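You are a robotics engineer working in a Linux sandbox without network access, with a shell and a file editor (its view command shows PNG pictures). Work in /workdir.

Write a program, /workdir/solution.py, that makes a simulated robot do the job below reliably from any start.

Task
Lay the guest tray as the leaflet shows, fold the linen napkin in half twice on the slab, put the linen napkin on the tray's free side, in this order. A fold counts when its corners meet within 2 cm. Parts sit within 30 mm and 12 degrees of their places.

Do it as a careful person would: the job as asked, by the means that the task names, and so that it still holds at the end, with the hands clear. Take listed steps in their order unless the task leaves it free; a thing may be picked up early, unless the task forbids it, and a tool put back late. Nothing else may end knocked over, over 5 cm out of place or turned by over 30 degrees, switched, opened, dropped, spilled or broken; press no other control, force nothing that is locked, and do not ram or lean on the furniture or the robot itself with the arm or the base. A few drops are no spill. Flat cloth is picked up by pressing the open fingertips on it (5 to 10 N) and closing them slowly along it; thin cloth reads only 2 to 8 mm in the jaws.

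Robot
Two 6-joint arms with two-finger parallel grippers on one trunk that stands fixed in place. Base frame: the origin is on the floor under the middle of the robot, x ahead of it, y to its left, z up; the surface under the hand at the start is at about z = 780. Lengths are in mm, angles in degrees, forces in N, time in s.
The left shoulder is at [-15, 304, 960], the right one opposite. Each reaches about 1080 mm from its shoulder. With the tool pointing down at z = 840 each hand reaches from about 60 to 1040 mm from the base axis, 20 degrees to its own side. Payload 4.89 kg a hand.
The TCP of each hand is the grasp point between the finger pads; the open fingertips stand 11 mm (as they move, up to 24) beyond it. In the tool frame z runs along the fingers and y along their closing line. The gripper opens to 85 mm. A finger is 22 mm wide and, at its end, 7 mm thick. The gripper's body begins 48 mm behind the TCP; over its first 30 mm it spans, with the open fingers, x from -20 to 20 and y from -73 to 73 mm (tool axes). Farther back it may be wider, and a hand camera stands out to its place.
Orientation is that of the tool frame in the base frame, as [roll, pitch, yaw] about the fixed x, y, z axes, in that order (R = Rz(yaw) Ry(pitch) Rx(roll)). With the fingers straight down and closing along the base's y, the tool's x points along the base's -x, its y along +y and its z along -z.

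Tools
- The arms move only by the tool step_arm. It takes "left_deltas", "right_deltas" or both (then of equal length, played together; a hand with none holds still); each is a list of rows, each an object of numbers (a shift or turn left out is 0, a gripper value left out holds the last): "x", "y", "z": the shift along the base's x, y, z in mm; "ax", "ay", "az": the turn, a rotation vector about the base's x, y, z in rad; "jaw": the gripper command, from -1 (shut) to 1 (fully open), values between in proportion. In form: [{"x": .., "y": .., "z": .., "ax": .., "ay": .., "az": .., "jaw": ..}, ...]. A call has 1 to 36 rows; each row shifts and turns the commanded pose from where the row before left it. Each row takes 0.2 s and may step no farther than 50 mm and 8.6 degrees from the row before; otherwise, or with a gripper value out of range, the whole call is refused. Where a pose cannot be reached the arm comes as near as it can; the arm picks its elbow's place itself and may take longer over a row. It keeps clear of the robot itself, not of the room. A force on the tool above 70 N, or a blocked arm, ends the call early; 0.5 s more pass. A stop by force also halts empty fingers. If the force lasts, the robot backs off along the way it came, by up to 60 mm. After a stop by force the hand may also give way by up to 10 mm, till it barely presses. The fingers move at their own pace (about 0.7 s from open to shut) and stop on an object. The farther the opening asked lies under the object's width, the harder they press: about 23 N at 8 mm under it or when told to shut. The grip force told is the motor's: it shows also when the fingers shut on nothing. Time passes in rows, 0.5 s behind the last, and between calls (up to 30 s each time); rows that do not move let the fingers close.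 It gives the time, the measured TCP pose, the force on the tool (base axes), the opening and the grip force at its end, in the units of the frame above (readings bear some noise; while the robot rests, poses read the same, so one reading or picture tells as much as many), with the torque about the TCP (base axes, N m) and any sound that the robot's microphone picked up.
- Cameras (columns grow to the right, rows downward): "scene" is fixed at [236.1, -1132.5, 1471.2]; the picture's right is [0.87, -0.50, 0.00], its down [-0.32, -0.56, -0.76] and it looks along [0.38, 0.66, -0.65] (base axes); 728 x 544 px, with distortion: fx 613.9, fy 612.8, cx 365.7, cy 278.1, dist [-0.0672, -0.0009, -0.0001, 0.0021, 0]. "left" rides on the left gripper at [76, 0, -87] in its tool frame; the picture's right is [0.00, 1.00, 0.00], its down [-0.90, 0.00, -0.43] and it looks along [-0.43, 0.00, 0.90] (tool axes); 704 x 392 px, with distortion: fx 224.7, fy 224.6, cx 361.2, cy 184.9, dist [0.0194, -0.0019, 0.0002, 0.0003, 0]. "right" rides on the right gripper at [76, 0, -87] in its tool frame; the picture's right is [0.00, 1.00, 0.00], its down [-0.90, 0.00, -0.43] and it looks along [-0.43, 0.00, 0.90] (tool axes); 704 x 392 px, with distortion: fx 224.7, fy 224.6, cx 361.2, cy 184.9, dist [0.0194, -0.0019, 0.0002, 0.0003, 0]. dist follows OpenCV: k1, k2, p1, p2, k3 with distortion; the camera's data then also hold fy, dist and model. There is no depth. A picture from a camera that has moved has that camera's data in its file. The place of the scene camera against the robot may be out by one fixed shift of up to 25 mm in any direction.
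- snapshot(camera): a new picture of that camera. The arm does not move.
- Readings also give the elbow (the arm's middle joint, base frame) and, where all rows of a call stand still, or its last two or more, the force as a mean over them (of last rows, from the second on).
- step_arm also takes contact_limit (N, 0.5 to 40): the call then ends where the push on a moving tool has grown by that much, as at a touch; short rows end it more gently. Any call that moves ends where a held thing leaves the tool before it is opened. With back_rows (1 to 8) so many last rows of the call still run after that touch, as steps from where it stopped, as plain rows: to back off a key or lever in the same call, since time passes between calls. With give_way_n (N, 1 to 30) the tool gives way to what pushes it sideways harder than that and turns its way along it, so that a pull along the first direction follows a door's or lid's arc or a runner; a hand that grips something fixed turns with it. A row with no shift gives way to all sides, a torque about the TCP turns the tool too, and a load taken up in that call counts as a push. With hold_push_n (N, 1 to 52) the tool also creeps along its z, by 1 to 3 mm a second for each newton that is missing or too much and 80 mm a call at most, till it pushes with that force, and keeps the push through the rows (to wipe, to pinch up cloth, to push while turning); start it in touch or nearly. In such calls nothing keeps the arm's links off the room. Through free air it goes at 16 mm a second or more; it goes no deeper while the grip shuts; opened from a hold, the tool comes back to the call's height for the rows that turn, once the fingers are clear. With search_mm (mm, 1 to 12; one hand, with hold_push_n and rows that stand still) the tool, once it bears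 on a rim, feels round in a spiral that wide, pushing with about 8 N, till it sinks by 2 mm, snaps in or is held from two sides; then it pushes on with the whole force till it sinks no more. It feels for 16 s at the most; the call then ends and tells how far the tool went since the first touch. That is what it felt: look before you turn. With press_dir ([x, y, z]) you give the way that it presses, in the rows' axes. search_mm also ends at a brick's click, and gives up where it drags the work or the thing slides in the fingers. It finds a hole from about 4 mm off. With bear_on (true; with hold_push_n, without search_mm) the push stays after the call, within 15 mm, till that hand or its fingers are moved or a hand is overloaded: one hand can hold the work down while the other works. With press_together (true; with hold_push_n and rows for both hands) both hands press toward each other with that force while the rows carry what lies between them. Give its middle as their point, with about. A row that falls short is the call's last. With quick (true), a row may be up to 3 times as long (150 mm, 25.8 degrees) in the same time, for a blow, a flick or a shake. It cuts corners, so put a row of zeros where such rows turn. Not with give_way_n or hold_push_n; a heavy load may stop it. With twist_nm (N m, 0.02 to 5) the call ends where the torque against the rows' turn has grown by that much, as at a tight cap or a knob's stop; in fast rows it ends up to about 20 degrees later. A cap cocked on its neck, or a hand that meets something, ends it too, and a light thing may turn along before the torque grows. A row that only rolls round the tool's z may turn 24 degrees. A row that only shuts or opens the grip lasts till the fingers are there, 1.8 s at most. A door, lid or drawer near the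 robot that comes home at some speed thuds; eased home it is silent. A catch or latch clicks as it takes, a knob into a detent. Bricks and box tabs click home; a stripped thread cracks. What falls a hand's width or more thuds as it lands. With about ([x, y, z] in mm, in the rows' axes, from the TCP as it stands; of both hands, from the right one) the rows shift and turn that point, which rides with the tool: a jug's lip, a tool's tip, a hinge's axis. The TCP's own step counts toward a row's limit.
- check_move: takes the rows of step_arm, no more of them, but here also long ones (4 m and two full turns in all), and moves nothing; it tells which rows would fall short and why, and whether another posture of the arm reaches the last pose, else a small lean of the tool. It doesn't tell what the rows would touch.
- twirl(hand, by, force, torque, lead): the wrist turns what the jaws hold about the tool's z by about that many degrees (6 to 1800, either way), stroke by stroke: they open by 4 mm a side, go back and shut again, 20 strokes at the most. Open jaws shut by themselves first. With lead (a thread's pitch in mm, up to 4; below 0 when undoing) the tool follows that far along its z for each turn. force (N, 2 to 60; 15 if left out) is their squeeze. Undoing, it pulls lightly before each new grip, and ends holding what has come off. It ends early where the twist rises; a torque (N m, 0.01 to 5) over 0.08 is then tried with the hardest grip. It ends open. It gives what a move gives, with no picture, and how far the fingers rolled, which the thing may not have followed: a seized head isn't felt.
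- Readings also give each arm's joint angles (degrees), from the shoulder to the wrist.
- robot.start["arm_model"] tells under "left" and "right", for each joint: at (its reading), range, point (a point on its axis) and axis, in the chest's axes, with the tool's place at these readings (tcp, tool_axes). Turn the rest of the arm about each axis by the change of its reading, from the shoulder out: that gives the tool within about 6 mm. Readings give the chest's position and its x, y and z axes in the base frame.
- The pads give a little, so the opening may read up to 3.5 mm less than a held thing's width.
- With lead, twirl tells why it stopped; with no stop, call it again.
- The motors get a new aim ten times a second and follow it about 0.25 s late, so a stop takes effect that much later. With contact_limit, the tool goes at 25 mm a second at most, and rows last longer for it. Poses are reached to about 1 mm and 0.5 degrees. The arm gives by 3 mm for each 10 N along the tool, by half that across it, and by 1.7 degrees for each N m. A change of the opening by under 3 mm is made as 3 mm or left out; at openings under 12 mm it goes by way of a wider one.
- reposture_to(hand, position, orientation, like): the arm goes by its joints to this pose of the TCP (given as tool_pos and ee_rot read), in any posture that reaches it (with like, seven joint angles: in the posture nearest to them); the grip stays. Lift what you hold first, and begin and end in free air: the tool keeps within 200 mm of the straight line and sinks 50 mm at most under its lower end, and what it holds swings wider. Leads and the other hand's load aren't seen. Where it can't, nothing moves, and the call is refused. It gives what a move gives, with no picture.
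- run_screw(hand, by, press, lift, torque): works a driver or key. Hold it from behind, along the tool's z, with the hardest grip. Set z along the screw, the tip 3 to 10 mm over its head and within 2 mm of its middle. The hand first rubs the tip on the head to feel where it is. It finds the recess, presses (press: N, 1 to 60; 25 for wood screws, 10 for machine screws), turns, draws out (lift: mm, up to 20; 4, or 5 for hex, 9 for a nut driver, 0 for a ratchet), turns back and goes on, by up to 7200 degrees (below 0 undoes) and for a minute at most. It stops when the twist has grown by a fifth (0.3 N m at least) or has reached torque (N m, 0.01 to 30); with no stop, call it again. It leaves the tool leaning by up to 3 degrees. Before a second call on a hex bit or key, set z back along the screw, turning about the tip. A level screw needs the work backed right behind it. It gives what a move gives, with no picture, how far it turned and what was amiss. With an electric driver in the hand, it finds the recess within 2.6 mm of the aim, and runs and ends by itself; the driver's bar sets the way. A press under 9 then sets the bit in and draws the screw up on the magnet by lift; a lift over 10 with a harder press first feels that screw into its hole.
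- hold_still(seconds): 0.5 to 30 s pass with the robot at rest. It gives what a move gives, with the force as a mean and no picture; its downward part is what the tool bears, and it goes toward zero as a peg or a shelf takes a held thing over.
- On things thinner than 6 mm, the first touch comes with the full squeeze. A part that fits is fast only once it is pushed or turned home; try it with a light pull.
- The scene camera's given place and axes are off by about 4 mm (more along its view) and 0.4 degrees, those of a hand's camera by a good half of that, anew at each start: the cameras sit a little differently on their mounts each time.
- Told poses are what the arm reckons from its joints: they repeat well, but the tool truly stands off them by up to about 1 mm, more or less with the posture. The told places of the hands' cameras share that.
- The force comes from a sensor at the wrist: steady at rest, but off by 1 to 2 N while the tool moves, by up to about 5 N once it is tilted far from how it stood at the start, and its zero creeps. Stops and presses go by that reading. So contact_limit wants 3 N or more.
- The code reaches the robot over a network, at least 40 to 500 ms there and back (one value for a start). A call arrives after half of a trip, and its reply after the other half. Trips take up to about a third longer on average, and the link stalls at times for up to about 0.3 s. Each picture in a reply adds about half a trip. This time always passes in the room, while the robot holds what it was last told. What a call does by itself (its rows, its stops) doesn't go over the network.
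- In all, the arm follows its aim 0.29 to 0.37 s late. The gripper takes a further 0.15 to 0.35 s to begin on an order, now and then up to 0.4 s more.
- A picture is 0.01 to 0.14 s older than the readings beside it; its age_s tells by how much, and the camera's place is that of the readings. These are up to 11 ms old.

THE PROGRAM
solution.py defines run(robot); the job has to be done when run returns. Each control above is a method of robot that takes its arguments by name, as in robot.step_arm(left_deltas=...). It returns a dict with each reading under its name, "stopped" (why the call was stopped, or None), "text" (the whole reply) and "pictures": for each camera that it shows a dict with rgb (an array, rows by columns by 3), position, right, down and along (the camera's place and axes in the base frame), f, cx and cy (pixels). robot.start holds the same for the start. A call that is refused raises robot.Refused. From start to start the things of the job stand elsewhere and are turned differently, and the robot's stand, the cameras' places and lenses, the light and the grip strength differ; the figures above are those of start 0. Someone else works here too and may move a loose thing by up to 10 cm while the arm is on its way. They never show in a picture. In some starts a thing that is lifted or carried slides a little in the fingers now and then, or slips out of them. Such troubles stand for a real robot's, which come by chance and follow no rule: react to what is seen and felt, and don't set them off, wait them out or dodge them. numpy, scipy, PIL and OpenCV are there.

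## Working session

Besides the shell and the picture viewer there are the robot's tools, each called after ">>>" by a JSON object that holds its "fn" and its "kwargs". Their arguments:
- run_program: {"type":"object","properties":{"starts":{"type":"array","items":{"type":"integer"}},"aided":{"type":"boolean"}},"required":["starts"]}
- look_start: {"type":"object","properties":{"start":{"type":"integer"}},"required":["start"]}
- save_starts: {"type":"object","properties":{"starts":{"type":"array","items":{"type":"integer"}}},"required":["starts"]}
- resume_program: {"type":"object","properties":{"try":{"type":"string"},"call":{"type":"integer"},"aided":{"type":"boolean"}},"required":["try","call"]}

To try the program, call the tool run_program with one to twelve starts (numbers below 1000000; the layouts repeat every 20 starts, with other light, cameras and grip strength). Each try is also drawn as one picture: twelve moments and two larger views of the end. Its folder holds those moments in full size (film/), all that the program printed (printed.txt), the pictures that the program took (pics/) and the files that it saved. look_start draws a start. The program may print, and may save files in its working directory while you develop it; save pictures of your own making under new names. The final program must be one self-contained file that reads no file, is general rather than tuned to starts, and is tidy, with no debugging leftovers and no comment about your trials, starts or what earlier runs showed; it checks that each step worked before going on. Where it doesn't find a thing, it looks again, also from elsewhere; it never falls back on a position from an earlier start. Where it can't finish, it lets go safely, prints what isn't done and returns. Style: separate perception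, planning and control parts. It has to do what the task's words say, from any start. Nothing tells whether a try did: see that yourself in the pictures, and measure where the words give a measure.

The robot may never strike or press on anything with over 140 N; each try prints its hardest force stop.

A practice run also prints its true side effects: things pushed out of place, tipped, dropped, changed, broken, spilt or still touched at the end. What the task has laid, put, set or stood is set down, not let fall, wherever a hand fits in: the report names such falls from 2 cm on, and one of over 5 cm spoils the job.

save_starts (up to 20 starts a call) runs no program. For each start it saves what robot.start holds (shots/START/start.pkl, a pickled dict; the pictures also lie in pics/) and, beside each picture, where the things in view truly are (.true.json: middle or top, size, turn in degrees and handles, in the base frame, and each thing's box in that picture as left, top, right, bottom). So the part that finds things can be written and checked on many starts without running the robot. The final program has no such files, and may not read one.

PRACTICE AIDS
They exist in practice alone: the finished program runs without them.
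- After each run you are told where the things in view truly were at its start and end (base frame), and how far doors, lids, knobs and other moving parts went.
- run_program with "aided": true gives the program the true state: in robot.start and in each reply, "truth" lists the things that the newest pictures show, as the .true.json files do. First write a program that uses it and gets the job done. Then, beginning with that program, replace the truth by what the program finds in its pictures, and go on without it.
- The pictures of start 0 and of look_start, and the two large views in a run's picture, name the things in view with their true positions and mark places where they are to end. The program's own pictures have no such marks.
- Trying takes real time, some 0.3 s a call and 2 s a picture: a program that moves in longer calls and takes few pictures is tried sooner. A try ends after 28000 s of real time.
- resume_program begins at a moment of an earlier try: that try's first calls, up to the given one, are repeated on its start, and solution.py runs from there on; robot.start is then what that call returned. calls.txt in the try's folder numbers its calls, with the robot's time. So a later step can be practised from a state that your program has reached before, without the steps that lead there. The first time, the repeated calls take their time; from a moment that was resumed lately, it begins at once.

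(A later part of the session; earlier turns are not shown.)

View /workdir/tmp/a.png

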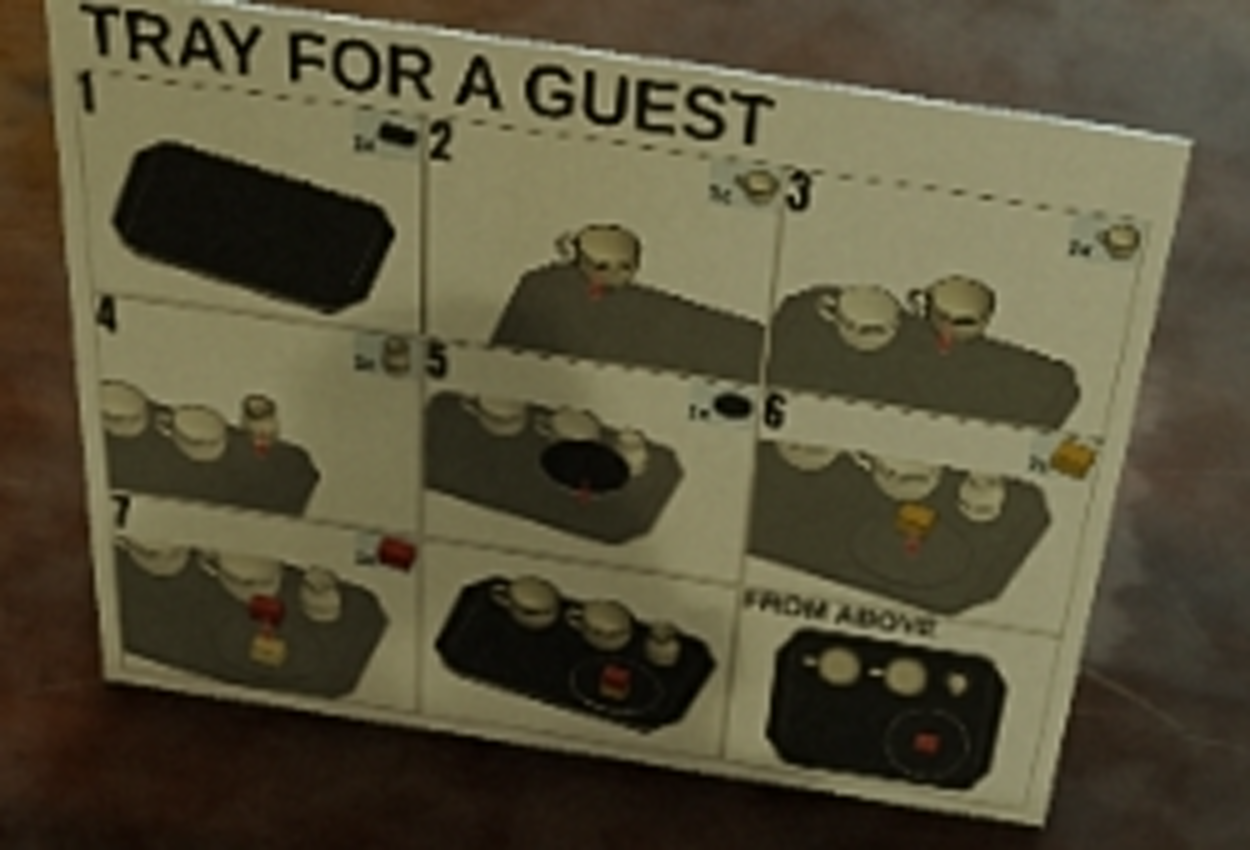

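View /workdir/runs/002_start17/pics/000_scene.png

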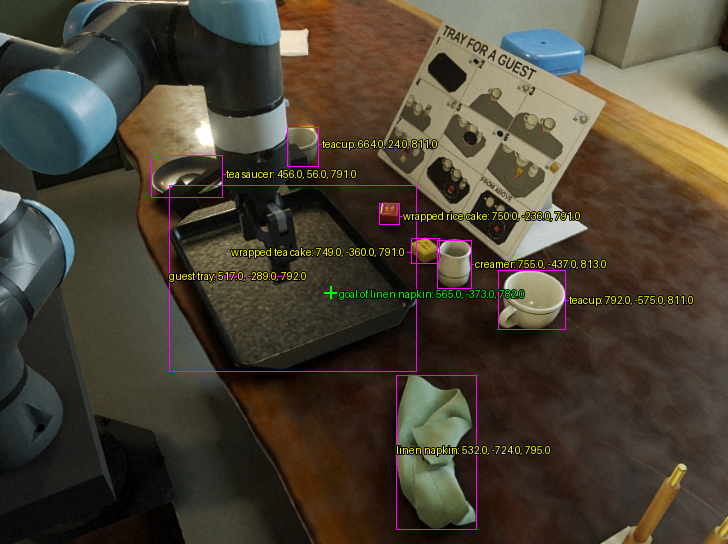

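```bash
mkdir -p /workdir/dev && cd /workdir && cat > dev/base0.py <<'EOF'
import time, pickle
import numpy as np, cv2
from scipy.spatial.transform import Rotation as Rot

DOWN = np.diag([-1.0, 1.0, -1.0])
def Rz(a): return Rot.from_euler('z', a, degrees=True).as_matrix()
def Ry(a): return Rot.from_euler('y', a, degrees=True).as_matrix()
def Rx(a): return Rot.from_euler('x', a, degrees=True).as_matrix()
def down(yaw=0, tilt=0): return Rz(yaw) @ Ry(-tilt) @ DOWN
CAM = np.array([76., 0, -87])

class Bot:
    def __init__(s, robot):
        s.r = robot; s.last = robot.start; s.n = 0; s.log = []
    def pos(s, h): return np.array(s.last[h + '_tool_pos'], float)
    def rot(s, h): return Rot.from_euler('xyz', s.last[h + '_ee_rot'], degrees=True).as_matrix()
    def rows(s, h, pts, step=40, ang=7, jaw=None):
        p, R = s.pos(h), s.rot(h); out = []
        for q, Q in pts:
            q = np.array(q, float); Q = R if Q is None else Q
            rv = Rot.from_matrix(Q @ R.T).as_rotvec()
            n = max(1, int(np.ceil(max(np.linalg.norm(q - p) / step, np.degrees(np.linalg.norm(rv)) / ang))))
            d = np.r_[(q - p), rv] / n
            out += [dict(zip(('x', 'y', 'z', 'ax', 'ay', 'az'), map(float, d))) for _ in range(n)]
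            p, R = q, Q
        if jaw is not None: out[0]['jaw'] = jaw
        return out
    def step(s, **k):
        t = time.time()
        s.last = s.r.step_arm(**k)
        if s.last['stopped']: print('STOPPED', s.last['stopped'])
        return s.last
    def go(s, h, *pts, step=40, ang=7, jaw=None, **k):
        rows = s.rows(h, pts, step, ang, jaw)
        for i in range(0, len(rows), 36):
            r = s.step(**{h + '_deltas': rows[i:i + 36]}, **k)
            if r['stopped']: break
        return r
    def snap(s, cam, tag=''):
        r = s.r.snapshot(camera=cam)
        p = r['pictures'][cam]
        s.n += 1
        pickle.dump((p, r.get('truth')), open(f'p{s.n:03d}_{tag}.pkl', 'wb'))
        return p, r.get('truth')
def thing(T, name):
    if isinstance(T, dict): T = T.get('things', T)
    return [t for t in T if t['name'] == name]
EOF
cat > dev/e1.py <<'EOF'
def run(robot):
    b = Bot(robot)
    print(type(robot.start['truth']), robot.start['truth'])
    print([a for a in dir(robot) if not a.startswith('_')])
    T = robot.start['truth']
    t0 = time.time()
    r = b.go('left', ((450, 300, 1100), down()))
    print(time.time() - t0, r.keys(), r['pictures'].keys()); print(r['text'])
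    for y, zz, xx in ((-297, 900, 670), (-297, 885, 680), (-160, 900, 670), (-160, 980, 620)):
        R = down(0, 38)
        p = np.array([xx, y, zz]) - R @ CAM
        if b.pos('right')[2] > 1050: b.go('right', (p + [-100, 0, 100], R))
        r = b.go('right', (p, R))
        print(p, r['right_tool_pos'], r['right_ee_rot'], r['clock'], time.time() - t0)
        b.snap('right', 'leaf')
    b.go('right', ((600, -200, 1000), down()))
    for name in ('guest tray', 'teacup', 'creamer', 'tea saucer', 'wrapped tea cake', 'linen napkin'):
        for t in thing(T, name):
            c = np.array(t['centre'])
            R = down(0, -10)
            h = 300 if name == 'guest tray' else 200
            p = np.array([c[0] - 10, c[1], 780 + h]) - R @ CAM
            r = b.go('right', (p + [0, 0, 60], R), (p, R))
            print(name, p, r['right_tool_pos'], r['right_ee_rot'], r['clock'], time.time() - t0)
            b.snap('right', name.replace(' ', '_'))
            b.go('right', (p + [0, 0, 60], R))
    print(robot.snapshot(camera='scene')['text'])
EOF
cat dev/base0.py dev/e1.py > solution.py
```

```text
(no output)
```

>>> {"fn": "run_program", "kwargs": {"starts": [3], "aided": true}}

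```text
start 3: the program ran to its end; ended at 49 s after 33 calls; force stops 0; side effects: none; picture: runs/003_start3/film.png
truly, at the start (base frame, mm): guest tray middle [500.0, -210.0, 792.0], turned -90.0 degrees; teacup middle [754.0, -524.0, 811.0], turned -20.0 degrees; teacup middle [637.0, 139.0, 811.0], turned -175.0 degrees; creamer middle [724.0, -338.0, 813.0], turned -72.0 degrees; tea saucer middle [464.0, 150.0, 791.0], turned -92.0 degrees; wrapped tea cake middle [693.0, -261.0, 791.0], turned -104.0 degrees; wrapped rice cake middle [705.0, -176.0, 791.0], turned -112.0 degrees; linen napkin middle [424.0, -621.0, 797.0], its own corners [[438.0, -617.0, 781.0], [397.0, -699.0, 781.0], [471.0, -711.0, 781.0], [480.0, -490.0, 781.0]], 34% lying open; slab top [820.0, -100.0, 780.0], turned -90.0 degrees; tray's free side top [452.0, -125.0, 782.0], turned -90.0 degrees; leaflet middle [881.0, -160.0, 913.0], turned -88.0 degrees; tower post middle [580.0, -840.0, 894.0], turned -90.0 degrees
truly, at the end (base frame, mm): guest tray middle [500.0, -210.0, 792.0], turned -90.0 degrees; teacup middle [754.0, -524.0, 811.0], turned -20.0 degrees; teacup middle [637.0, 139.0, 811.0], turned -175.0 degrees; creamer middle [724.0, -338.0, 813.0], turned -72.0 degrees; tea saucer middle [464.0, 150.0, 791.0], turned -92.0 degrees; wrapped tea cake middle [693.0, -261.0, 791.0], turned -104.0 degrees; wrapped rice cake middle [705.0, -176.0, 791.0], turned -112.0 degrees; linen napkin middle [424.0, -621.0, 797.0], its own corners [[438.0, -617.0, 781.0], [397.0, -699.0, 781.0], [471.0, -711.0, 781.0], [480.0, -490.0, 781.0]], 34% lying open; slab top [820.0, -100.0, 780.0], turned -90.0 degrees; tray's free side top [452.0, -125.0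, 782.0], turned -90.0 degrees; tower post middle [580.0, -840.0, 894.0], turned -90.0 degrees; filter stone middle [470.0, -870.0, 799.0], turned -90.0 degrees; tower post middle [580.0, -895.0, 894.0], turned -90.0 degrees; tank lid middle [385.0, -915.0, 796.0], turned -90.0 degrees; steel funnel middle [470.0, -960.0, 793.0], turned -90.0 degrees; parts block middle [580.0, -950.0, 797.0], turned -90.0 degrees
2.966158866882324 dict_keys(['stopped', 'text', 'clock', 'left_tool_pos', 'left_ee_rot', 'left_ft_force', 'left_torque', 'left_width', 'left_grip_force', 'left_joint angles', 'left_elbow', 'right_tool_pos', 'right_ee_rot', 'right_ft_force', 'right_torque', 'right_width', 'right_grip_force', 'right_joint angles', 'right_elbow', "left joints allow a turn about the tool's z of", 'chest position', 'chest axes', 'truth', 'pictures']) dict_keys([])
clock: 2.4
left_tool_pos: [449.5, 299.5, 1099.4]
left_ee_rot: [-179.7, 0.1, -180.0]
left_ft_force: [-0.6, -0.3, 0.2]
left_torque: [0.06, -0.08, 0.0]
left_width: 85.1
left_grip_force: 0.0
left_joint angles: [-2.2, -14.5, 0.0, 108.9, 94.5, 89.7, -2.2]
left_elbow: [-45.9, 408.8, 1372.0]
right_tool_pos: [475.9, -512.9, 1098.6]
right_ee_rot: [-179.9, 0.1, 180.0]
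right_ft_force: [0.3, -0.1, 0.0]
right_torque: [0.03, 0.04, 0.01]
right_width: 85.1
right_grip_force: 0.1
right_joint angles: [-30.9, -11.7, 0.0, 106.9, 95.3, 90.0, -30.9]
right_elbow: [-10.0, -370.0, 1375.9]
left joints allow a turn about the tool's z of: [170.0, -170.0]
chest position: [-0.0, -0.1, 960.0]
chest axes: [[1.0, 0.0001, 0.0001], [-0.0001, 1.0, 0.0], [-0.0001, 0.0, 1.0]]
[ 783.45136563 -297.          878.23333656] [783.5, -297.0, 877.7] [180.0, 38.1, 179.9] 6.6 7.838200330734253
[ 793.45136563 -297.          863.23333656] [793.0, -297.4, 863.1] [-180.0, 38.2, -179.6] 7.9 12.367530822753906
[ 783.45136563 -160.          878.23333656] [784.1, -160.2, 878.4] [179.9, 38.2, 179.8] 9.8 15.305338382720947
[ 733.45136563 -160.          958.23333656] [733.5, -159.3, 958.0] [179.9, 37.7, 179.9] 11.5 18.66832971572876
guest tray [ 549.73799777 -210.          981.12446399] [549.8, -209.4, 980.9] [179.7, -10.2, -179.9] 15.4 26.280059576034546
teacup [ 803.73799777 -524.          881.12446399] [804.2, -524.6, 881.2] [-179.8, -10.0, 180.0] 20.2 34.44974207878113
teacup [686.73799777 139.         881.12446399] [686.2, 139.4, 881.4] [179.4, -9.9, -179.9] 26.4 41.78213047981262
creamer [ 773.73799777 -338.          881.12446399] [774.3, -337.3, 882.8] [-179.9, -10.2, 179.9] 31.7 48.99315428733826
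tea saucer [513.73799777 150.         881.12446399] [514.2, 150.9, 881.2] [180.0, -9.9, -179.6] 37.2 58.3841655254364
wrapped tea cake [ 742.73799777 -261.          881.12446399] [743.2, -260.2, 880.7] [-179.9, -10.3, 179.9] 42.3 67.25623893737793
linen napkin [ 473.73799777 -621.          881.12446399] [473.8, -620.9, 881.1] [179.9, -10.1, -180.0] 47.4 74.61633253097534
taken
```

```bash
cd /workdir; ls -R runs/003_start3 | head -60; head -c 1500 runs/003_start3/printed.txt; echo; grep -a "step_arm" runs/003_start3/printed.txt | head -2; head -5 runs/003_start3/calls.txt | cut -c1-300; python3 -c "
import pickle,glob,cv2,numpy as np
fs=sorted(glob.glob('runs/003_start3/**/p0*.pkl',recursive=True))
ims=[pickle.load(open(f,'rb'))[0]['rgb'][:,:,::-1] for f in fs]
cv2.imwrite('tmp/a.png',np.vstack([np.hstack([i[::-1,::-1] for i in ims[:2]]),np.hstack([i[::-1,::-1] for i in ims[2:4]])]))
ims=ims[4:]+[ims[0]*0]
cv2.imwrite('tmp/b.png',np.vstack([np.hstack(ims[i:i+2]) for i in range(0,8,2)]))
"
```

```text
runs/003_start3:
calls.txt
film
film.png
p001_leaf.pkl
p002_leaf.pkl
p003_leaf.pkl
p004_leaf.pkl
p005_guest_tray.pkl
p006_teacup.pkl
p007_teacup.pkl
p008_creamer.pkl
p009_tea_saucer.pkl
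p010_wrapped_tea_cake.pkl
p011_linen_napkin.pkl
pics
printed.txt
solution.py

runs/003_start3/film:
00_0s.png
01_7s.png
02_12s.png
03_17s.png
04_26s.png
05_32s.png
06_32s.png
07_37s.png
08_42s.png
09_47s.png
10_49s.png
11_49s.png

runs/003_start3/pics:
000_left.json
000_left.png
000_right.json
000_right.png
000_scene.json
000_scene.png
005_right.json
005_right.png
007_right.json
007_right.png
009_right.json
009_right.png
011_right.json
011_right.png
015_right.json
015_right.png
019_right.json
019_right.png
023_right.json
023_right.png
027_right.json
027_right.png
031_right.json
031_right.png
035_right.json
035_right.png
<class 'list'> [{'name': 'guest tray', 'centre': [500.0, -210.0, 792.0], 'size': [432.0, 303.0, 23.0], 'yaw': -90.0, 'tilt': 0, 'foot_top_z': [780.0, 803.0], 'handles': [[500.0, -6.0, 801.0], [500.0, -414.0, 801.0]]}, {'name': 'teacup', 'centre': [754.0, -524.0, 811.0], 'size': [117.0, 90.0, 63.0], 'yaw': -20.0, 'tilt': 0, 'foot_top_z': [780.0, 843.0], 'handles': [[804.0, -543.0, 819.0]]}, {'name': 'teacup', 'centre': [637.0, 139.0, 811.0], 'size': [117.0, 90.0, 63.0], 'yaw': -175.0, 'tilt': 0, 'foot_top_z': [780.0, 843.0], 'handles': [[583.0, 134.0, 819.0]]}, {'name': 'creamer', 'centre': [724.0, -338.0, 813.0], 'size': [54.0, 54.0, 66.0], 'yaw': -72.0, 'tilt': 0, 'foot_top_z': [780.0, 846.0]}, {'name': 'tea saucer', 'centre': [464.0, 150.0, 791.0], 'size': [152.0, 148.0, 23.0], 'yaw': -92.0, 'tilt': 0, 'foot_top_z': [780.0, 803.0]}, {'name': 'wrapped tea cake', 'centre': [693.0, -261.0, 791.0], 'size': [40.0, 34.0, 22.0], 'yaw': -104.0, 'tilt': 0, 'foot_top_z': [780.0, 802.0]}, {'name': 'wrapped rice cake', 'centre': [705.0, -176.0, 791.0], 'size': [40.0, 34.0, 22.0], 'yaw': -112.0, 'tilt': 0, 'foot_top_z': [780.0, 802.0]}, {'name': 'linen napkin', 'centre':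 [424.0, -621.0, 797.0], 'corners': [[533.0, -617.0, 786.0], [480.0, -490.0, 781.0], [356.0, -674.0, 793.0], [471.0, -711.0, 781.0]], 'top_z': 837.0, 'own_corners': [[438.0, -617.0, 781.0], [397.0, -699.0, 781.0], [471.0, -711.0, 781.0], [480.0, -490.0, 781.0]], 'lies_open': 0.34}, {'name': 'slab', 'top': [820.0, -100.0,
1 2.4 s step_arm
2 5.0 s step_arm
3 6.6 s step_arm
4 6.8 s snapshot
5 7.9 s step_arm
```

View /workdir/tmp/a.png

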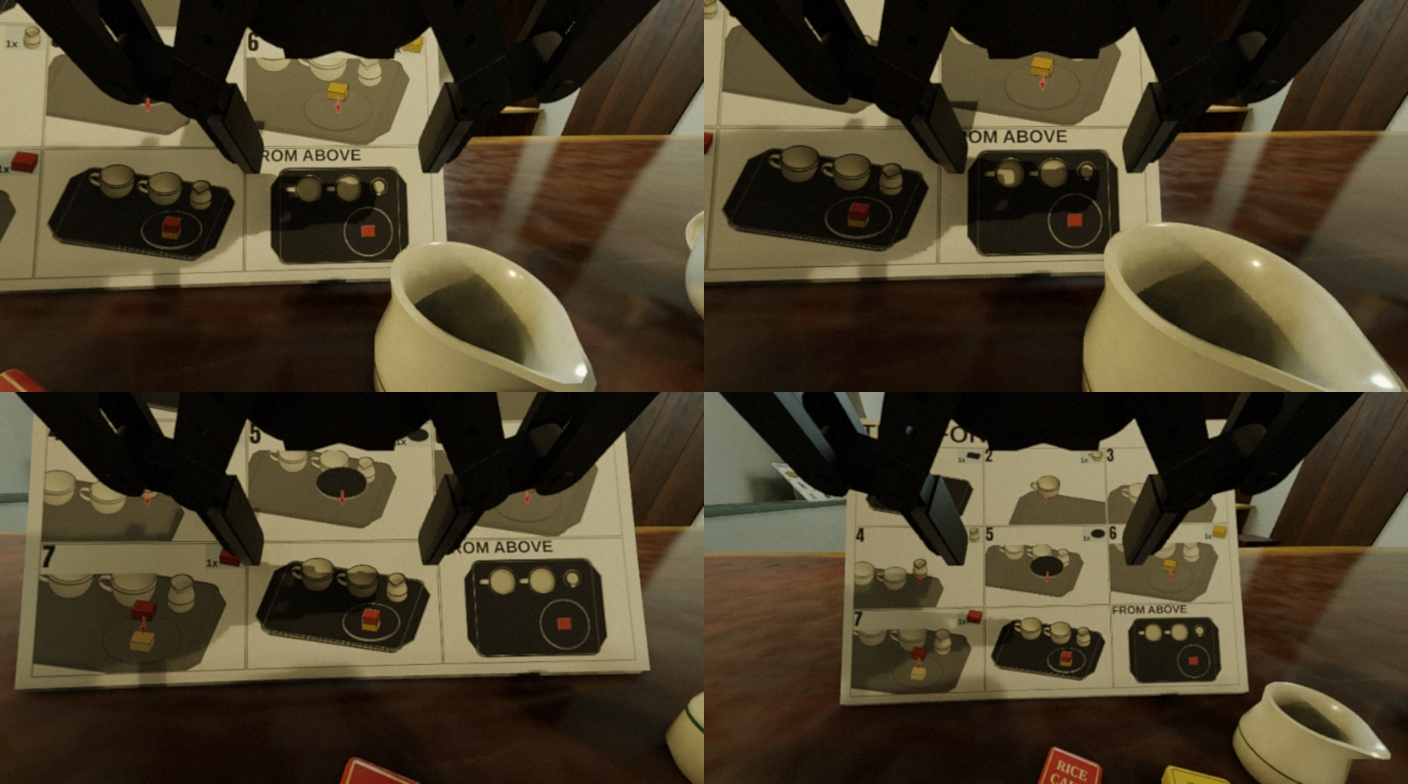

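View /workdir/tmp/b.png

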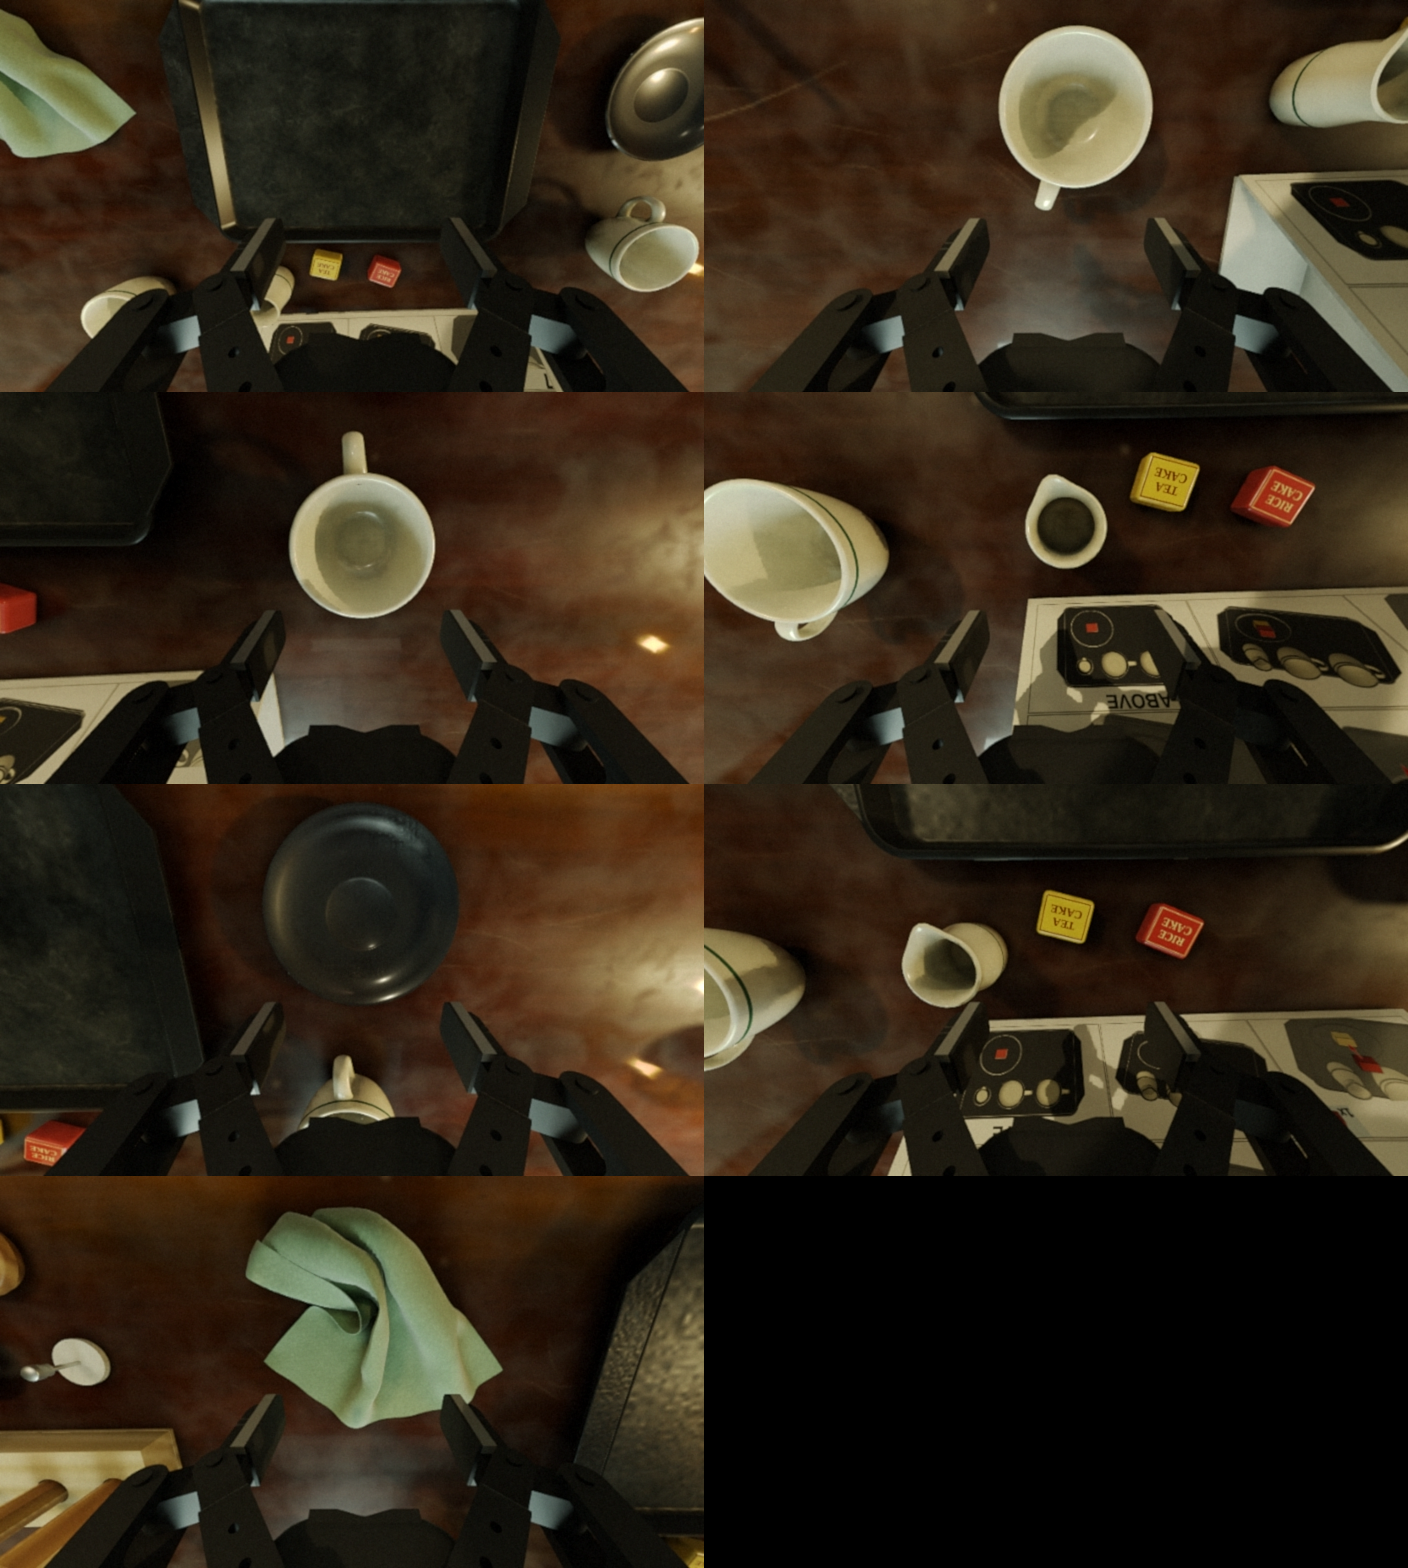

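```bash
cd /workdir; grep -a "snapshot'" runs/003_start3/printed.txt | head -2; cat > dev/geo.py <<'EOF'
import numpy as np, cv2
def project(p, X):
    X=np.asarray(X,float)-p['position']
    z=X@p['along']; x=X@p['right']/z; y=X@p['down']/z
    k1,k2,p1,p2,k3=p['dist']; r2=x*x+y*y; k=1+r2*(k1+r2*(k2+r2*k3))
    xd=x*k+2*p1*x*y+p2*(r2+2*x*x); yd=y*k+p1*(r2+2*y*y)+2*p2*x*y
    return np.stack([p['f']*xd+p['cx'],p['fy']*yd+p['cy']],-1)
def plane(p,o,u,v,w,h,s):
    a,b=np.meshgrid(np.arange(w)*s,np.arange(h)*s)
    uv=project(p,np.array(o)+a[...,None]*np.array(u)+b[...,None]*np.array(v)).astype(np.float32)
    return cv2.remap(p['rgb'],uv[...,0],uv[...,1],cv2.INTER_CUBIC)
EOF
python3 -c "
import pickle,glob,cv2,numpy as np,sys
sys.path.insert(0,'dev')
from geo import *
fs=sorted(glob.glob('runs/003_start3/p0*.pkl'))
ya=np.radians(-88); u=np.array([np.cos(ya),np.sin(ya),0]); n=np.array([-u[1],u[0],0])
out=[]
t=np.radians(28); up=n*np.sin(t)+np.array([0,0,np.cos(t)])
foot=np.array([881,-160,780])-n*96.5
for i in (1,2,7,9):
    p=pickle.load(open(fs[i],'rb'))[0]
    im=plane(p,foot+u*70+up*100,u,-up,700,500,0.2)
    im=(255*(im/255.)**0.6).astype(np.uint8)
    out.append(im[:,:,::-1])
cv2.imwrite('tmp/a.png',np.vstack([np.hstack(out[:2]),np.hstack(out[2:])]))
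"
```

```text
(no output)
```

View /workdir/tmp/a.png

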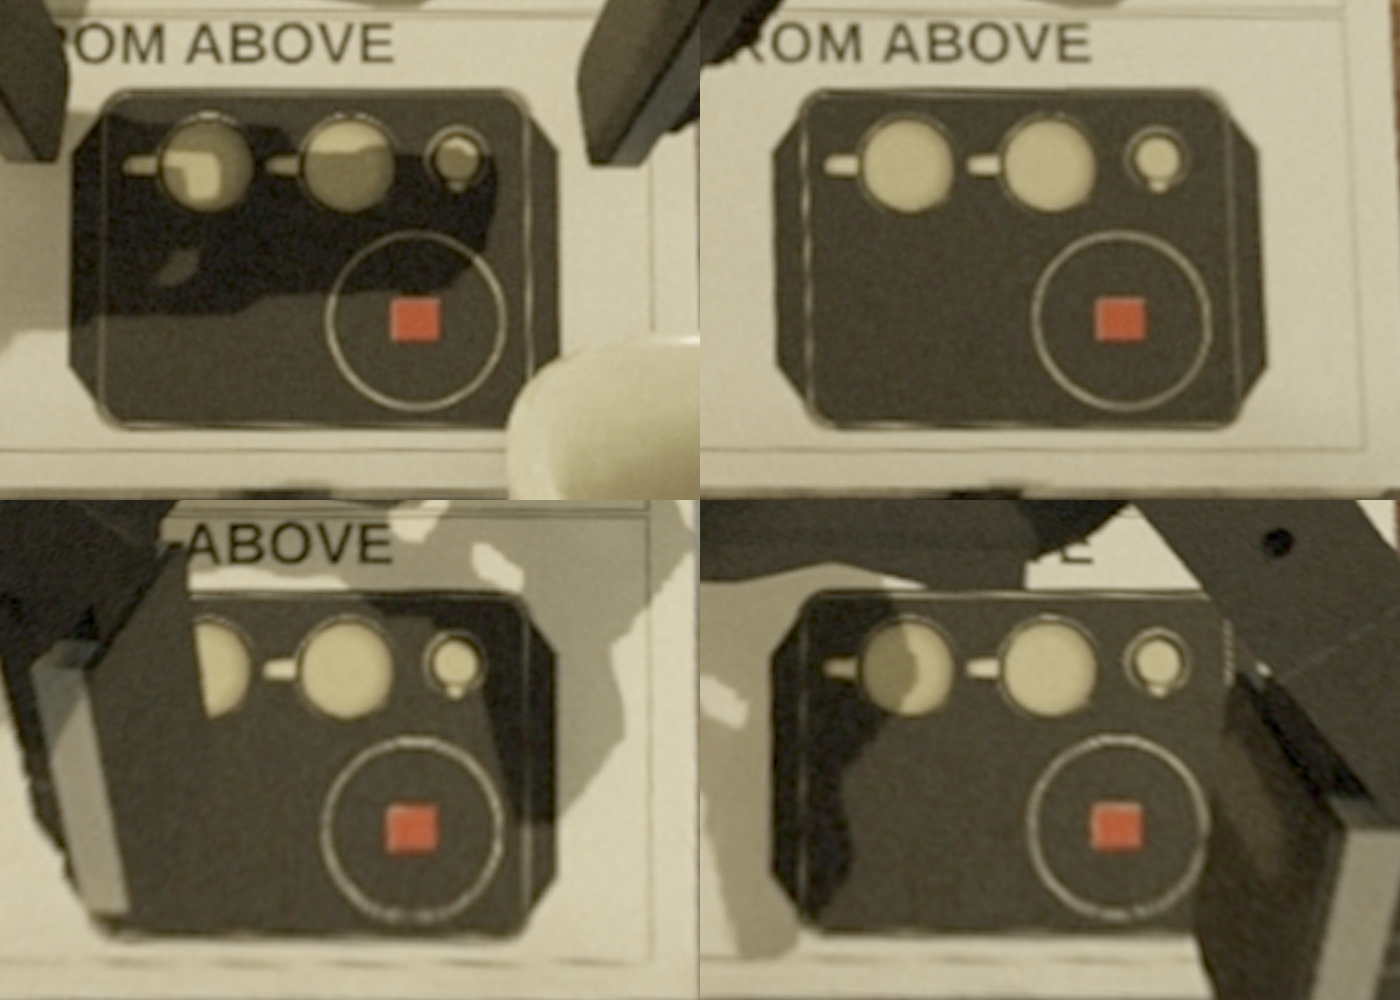

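```bash
cd /workdir
cat > dev/e2.py <<'EOF'
def run(robot):
    b = Bot(robot)
    def view(h, cam, yaw, tilt, tag, via=80):
        R = down(yaw, tilt)
        p = np.array(cam, float) - R @ CAM
        r = b.go(h, ([b.pos(h)[0], b.pos(h)[1], max(b.pos(h)[2], 960)], None), ([p[0], p[1], max(960, p[2])], R), (p, R))
        print(tag, p, r[h + '_tool_pos'], r[h + '_ee_rot'], r[h + '_joint angles'])
        b.snap(h, tag)
    view('left', (464, 380, 825), -90, 55, 'saucer')
    view('left', (637, 340, 830), -90, 55, 'cup')
    view('right', (560, -338, 850), 0, 50, 'creamer')
    b.go('right', ((560, -338, 1000), None))
    b.go('left', ((560, 200, 1000), down(0, 0)))
    view('right', (560, -50, 1090), 90, 65, 'gripper')
    b.go('left', ((560, 200, 1000), down(-90, 0)))
    b.snap('right', 'gripper90')
    b.step(left_deltas=[{'jaw': -0.3}] + [{}] * 4)
    b.snap('right', 'gripper90h')
    print(b.last['text'])
EOF
cat dev/base0.py dev/e2.py > solution.py; python3 -c "
import json,collections
S=collections.defaultdict(set)
for i in range(20):
    for c in ['scene','left','right']:
        for t in json.load(open(f'shots/{i}/pics/000_{c}.true.json'))['things']:
            S[t['name']].add((tuple(t.get('size',())),tuple(t.get('foot_top_z',()))))
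for k,v in S.items(): print(k,v)
"
```

```text
guest tray {((432.0, 303.0, 23.0), (780.0, 803.0))}
teacup {((117.0, 90.0, 63.0), (780.0, 843.0))}
creamer {((54.0, 54.0, 66.0), (780.0, 846.0))}
tea saucer {((152.0, 148.0, 23.0), (780.0, 803.0))}
wrapped tea cake {((40.0, 34.0, 22.0), (780.0, 802.0))}
wrapped rice cake {((40.0, 34.0, 22.0), (780.0, 802.0))}
linen napkin {((), ())}
slab {((3240.0, 1000.0), ())}
tray's free side {((190.0, 200.0), ())}
tower post {((24.0, 24.0, 221.0), (784.0, 1005.0))}
filter stone {((42.0, 42.0, 38.0), (780.0, 818.0))}
leaflet {((420.0, 193.0, 265.0), (780.0, 1045.0))}
large cup {((122.0, 95.0, 69.0), (780.0, 849.0))}
```

>>> {"fn": "run_program", "kwargs": {"starts": [3], "aided": true}}

```text
start 3: the program ran to its end; ended at 30 s after 14 calls; force stops 0; side effects: none; picture: runs/004_start3/film.png
truly, at the start (base frame, mm): guest tray middle [500.0, -210.0, 792.0], turned -90.0 degrees; teacup middle [754.0, -524.0, 811.0], turned -20.0 degrees; teacup middle [637.0, 139.0, 811.0], turned -175.0 degrees; creamer middle [724.0, -338.0, 813.0], turned -72.0 degrees; tea saucer middle [464.0, 150.0, 791.0], turned -92.0 degrees; wrapped tea cake middle [693.0, -261.0, 791.0], turned -104.0 degrees; wrapped rice cake middle [705.0, -176.0, 791.0], turned -112.0 degrees; linen napkin middle [424.0, -621.0, 797.0], its own corners [[438.0, -617.0, 781.0], [397.0, -699.0, 781.0], [471.0, -711.0, 781.0], [480.0, -490.0, 781.0]], 34% lying open; slab top [820.0, -100.0, 780.0], turned -90.0 degrees; tray's free side top [452.0, -125.0, 782.0], turned -90.0 degrees; leaflet middle [881.0, -160.0, 913.0], turned -88.0 degrees; tower post middle [580.0, -840.0, 894.0], turned -90.0 degrees
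truly, at the end (base frame, mm): guest tray middle [500.0, -210.0, 792.0], turned -90.0 degrees; teacup middle [754.0, -524.0, 811.0], turned -20.0 degrees; teacup middle [637.0, 139.0, 811.0], turned -175.0 degrees; creamer middle [724.0, -338.0, 813.0], turned -72.0 degrees; tea saucer middle [464.0, 150.0, 791.0], turned -92.0 degrees; wrapped rice cake middle [705.0, -176.0, 791.0], turned -112.0 degrees; linen napkin middle [424.0, -621.0, 797.0], its own corners [[438.0, -617.0, 781.0], [397.0, -699.0, 781.0], [471.0, -711.0, 781.0], [480.0, -490.0, 781.0]], 34% lying open; tray's free side top [452.0, -125.0, 782.0], turned -90.0 degrees; large cup middle [639.0, 608.0, 814.0], turned 58.0 degrees
saucer [464.         265.14196298 837.3544054 ] [463.9, 264.7, 837.3] [-179.8, 55.0, 90.1] [-25.3, 14.7, 0.0, 136.1, 119.3, 42.3, -129.5]
cup [637.         225.14196298 842.3544054 ] [637.5, 225.6, 842.5] [-179.9, 55.1, 90.0] [-13.8, 31.8, 0.0, 109.8, 122.7, 37.3, -113.3]
creamer [ 675.49772489 -338.          852.29685563] [675.2, -337.4, 852.7] [179.8, 50.1, 179.9] [-7.0, 35.0, 0.0, 129.0, 213.9, 84.6, -4.4]
gripper [ 560.           60.96776536 1122.11160304] [559.5, 61.1, 1120.4] [-179.4, 64.7, -89.6] [14.0, 15.9, 0.0, 103.4, 146.8, 28.9, -59.4]
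clock: 29.8
left_tool_pos: [560.1, 199.8, 1000.0]
left_ee_rot: [-179.9, -0.1, 90.1]
left_ft_force: [-0.2, 0.3, -0.7]
left_mean force: [-0.2, 0.29, -0.79]
left_torque: [-0.05, -0.02, -0.01]
left_width: 29.7
left_grip_force: 0.1
left_joint angles: [9.6, 8.6, 0.0, 102.0, 110.5, 90.1, -80.3]
left_elbow: [121.0, 403.3, 1380.2]
right_tool_pos: [559.5, 61.1, 1120.4]
right_ee_rot: [-179.4, 64.7, -89.6]
right_ft_force: [6.8, 0.7, -1.1]
right_mean force: [6.94, 0.77, -0.94]
right_torque: [0.08, 0.35, 0.9]
right_width: 85.1
right_grip_force: 0.1
right_joint angles: [14.0, 15.8, 0.0, 103.3, 146.8, 28.9, -59.4]
right_elbow: [171.0, -384.8, 1369.0]
left joints allow a turn about the tool's z of: [90.0, -250.0]
chest position: [0.1, -0.1, 960.0]
chest axes: [[1.0, 0.0, 0.0], [0.0, 1.0, 0.0], [0.0, 0.0, 1.0]]
```

```bash
cd /workdir; cat > tmp/v.py <<'EOF'
import pickle,glob,cv2,numpy as np,sys
sys.path.insert(0,'dev')
from geo import *
fs=sorted(glob.glob('runs/004_start3/p0*.pkl'))
P=[pickle.load(open(f,'rb'))[0] for f in fs]
def pl(p,c,u,w,h,s):
    u=np.array(u,float)
    im=plane(p,np.array(c)-u*w/2+np.array([0,0,h]),u,[0,0,-1],int(w/s),int(h/s),s)
    im=np.ascontiguousarray((255*(im/255.)**0.55).astype(np.uint8)[:,:,::-1])
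    for k in range(0,h,10):
        y=int((h-k)/s); cv2.line(im,(0,y),(8,y),(0,255,255),1)
        if k%20==0: cv2.putText(im,str(k),(10,y),0,0.35,(0,255,255))
    for k in range(-w//20*10,w//2,10):
        x=int((k+w/2)/s); cv2.line(im,(x,0),(x,8),(0,255,255),1)
        if k%20==0: cv2.putText(im,str(k),(x-6,20),0,0.35,(0,255,255))
    return im
a=np.hstack([pl(P[0],(464,150,770),(-1,0,0),180,90,0.33),pl(P[1],(637,139,770),(-1,0,0),160,90,0.33),pl(P[2],(724,-338,770),(0,-1,0),100,90,0.33)])
b=np.hstack([pl(P[i],(560,200,970),(1,0,0),220,220,0.5) for i in (3,4,5)])
W=max(a.shape[1],b.shape[1])
cv2.imwrite('tmp/a.png',np.vstack([np.pad(x,((0,0),(0,W-x.shape[1]),(0,0))) for x in (a,b)]))
EOF
python3 tmp/v.py
```

```text
(no output)
```

View /workdir/tmp/a.png

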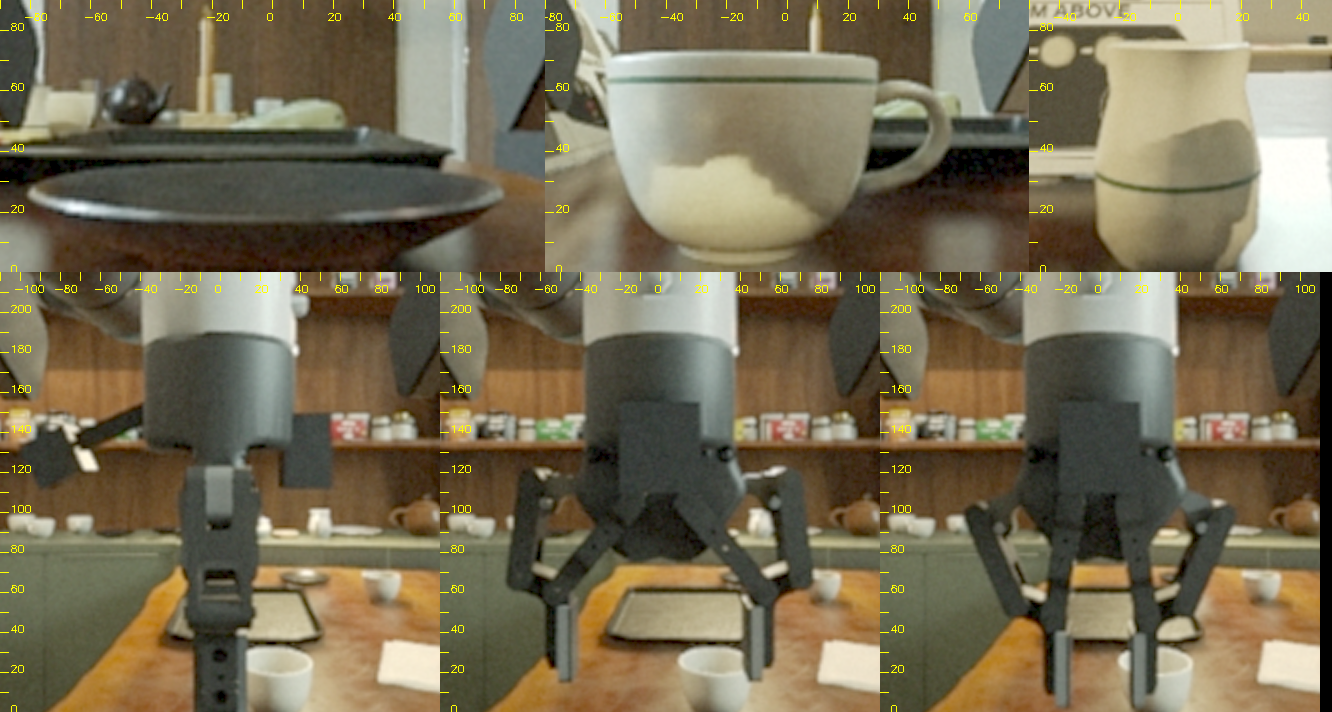

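```bash
cd /workdir
cat > dev/e3.py <<'EOF'
def ext(w): return np.sqrt(57.5**2 - (w / 2 - 5.5)**2) - 33
def jaw(w): return float(np.clip(w / 42.5 - 1, -1, 1))
def wrap(a, m=360): return (a + m / 2) % m - m / 2
def d2(a): return np.array([np.cos(np.radians(a)), np.sin(np.radians(a))])
def show(b, name, near):
    T = b.last['truth']
    ts = thing(T, name)
    if ts:
        t = min(ts, key=lambda t: np.linalg.norm(np.array(t['centre'][:2]) - near[:2]))
        print('   ', name, t['centre'], t['yaw'], t['tilt'], t['foot_top_z'])
def st(b, h, tag):
    print(tag, b.last['clock'], b.last[h + '_tool_pos'], b.last[h + '_ee_rot'], 'F', b.last[h + '_ft_force'], 'w', b.last[h + '_width'], b.last[h + '_grip_force'])
def carry(b, h, name, p0, R0, p1, R1, w0, w1, lift, back=(0, 0, 0), shut=-1):
    up = np.array([0, 0, 1.]); back = np.array(back, float)
    hi = 900
    b.go(h, (np.r_[b.pos(h)[:2], max(hi, b.pos(h)[2])], None), (np.r_[(p0 + back)[:2], hi], R0), jaw=jaw(w0))
    b.go(h, (p0 + back + [0, 0, 10], R0), (p0, R0), step=15)
    st(b, h, 'at'); show(b, name, p0)
    b.step(**{h + '_deltas': [{'jaw': shut}]})
    st(b, h, 'shut'); show(b, name, p0)
    b.go(h, (p0 + up * lift, R0), step=12)
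    st(b, h, 'lift'); show(b, name, p0)
    b.snap(h, 'held')
    b.go(h, (p1 + up * lift, R1), (p1 + up * 10, R1), step=20, ang=5)
    st(b, h, 'over'); show(b, name, p1)
    b.go(h, (p1 - up * 5, R1), step=1.5, contact_limit=4)
    st(b, h, 'down'); show(b, name, p1)
    b.step(**{h + '_deltas': [{'jaw': jaw(w1)}]})
    st(b, h, 'open'); show(b, name, p1)
    b.go(h, (b.pos(h) + back + [0, 0, 10], R1), (np.r_[(p1 + back)[:2], hi], R1), step=20)
    b.snap(h, 'left')
    st(b, h, 'away'); show(b, name, p1)
def run(robot):
    b = Bot(robot)
    T = robot.start['truth']
    tr = thing(T, 'guest tray')[0]
    ty = wrap(tr['yaw'] + 90, 180)
    def at(u, v): return np.array(tr['centre'][:2]) + d2(ty - 90) * u + d2(ty) * v
    b.go('left', ((450, 400, 1050), down()))
    cups = sorted(thing(T, 'teacup'), key=lambda t: -t['centre'][1])
    for c, u in zip(cups, (-97, 31)):
        c0 = np.array(c['centre'][:2]) - 13.5 * d2(c['yaw'])
        turn = wrap(ty + 90 - c['yaw'])
        y1 = ty + (90 if turn > 0 else -90)
        side = ty + 180
        p0 = np.r_[c0 + 43 * d2(side - turn), 845]; p1 = np.r_[at(u, 85) + 43 * d2(side), 847]
        carry(b, 'right', 'teacup', p0, down(y1 - turn), p1, down(y1), 26, 20, 80)
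    c = thing(T, 'creamer')[0]
    turn = wrap(ty - 90 - c['yaw'])
    y1 = ty + 40
    carry(b, 'right', 'creamer', np.r_[c['centre'][:2], 828], down(y1 - turn), np.r_[at(126, 89), 830], down(y1), 70, 64, 40)
    b.go('right', ((500, -700, 1000), down()))
    c = thing(T, 'tea saucer')[0]
    R = down(-90, 50); z = R[:, 2]
    R = R @ Rz(90)
    n = np.array([0, -np.sin(np.radians(40)), np.cos(np.radians(40))])
    off = np.array([0, 75, 799]) + z * (13 - 24) + n * 5
    b.go('left', (np.r_[c['centre'][:2], 0] + off + [0, 30, 120], R))
    carry(b, 'left', 'tea saucer', np.r_[c['centre'][:2], 0] + off, R, np.r_[at(88, -53), 8] + off, R, 22, 22, 70, back=-z * 20)
    b.go('left', ((450, 400, 1050), down()))
    s = thing(b.last['truth'], 'tea saucer')[0]
    for name, z in (('wrapped tea cake', 6), ('wrapped rice cake', 28)):
        c = thing(T, name)[0]
        turn = wrap(ty - 90 - c['yaw'])
        carry(b, 'right', name, np.r_[c['centre'][:2], 808], down(ty - turn), np.r_[s['centre'][:2], 808 + z], down(ty), 56, 52, 80)
    b.go('right', ((500, -600, 1000), down()))
    b.snap('scene')
EOF
cat dev/base0.py dev/e3.py > solution.py
```

```text
(no output)
```

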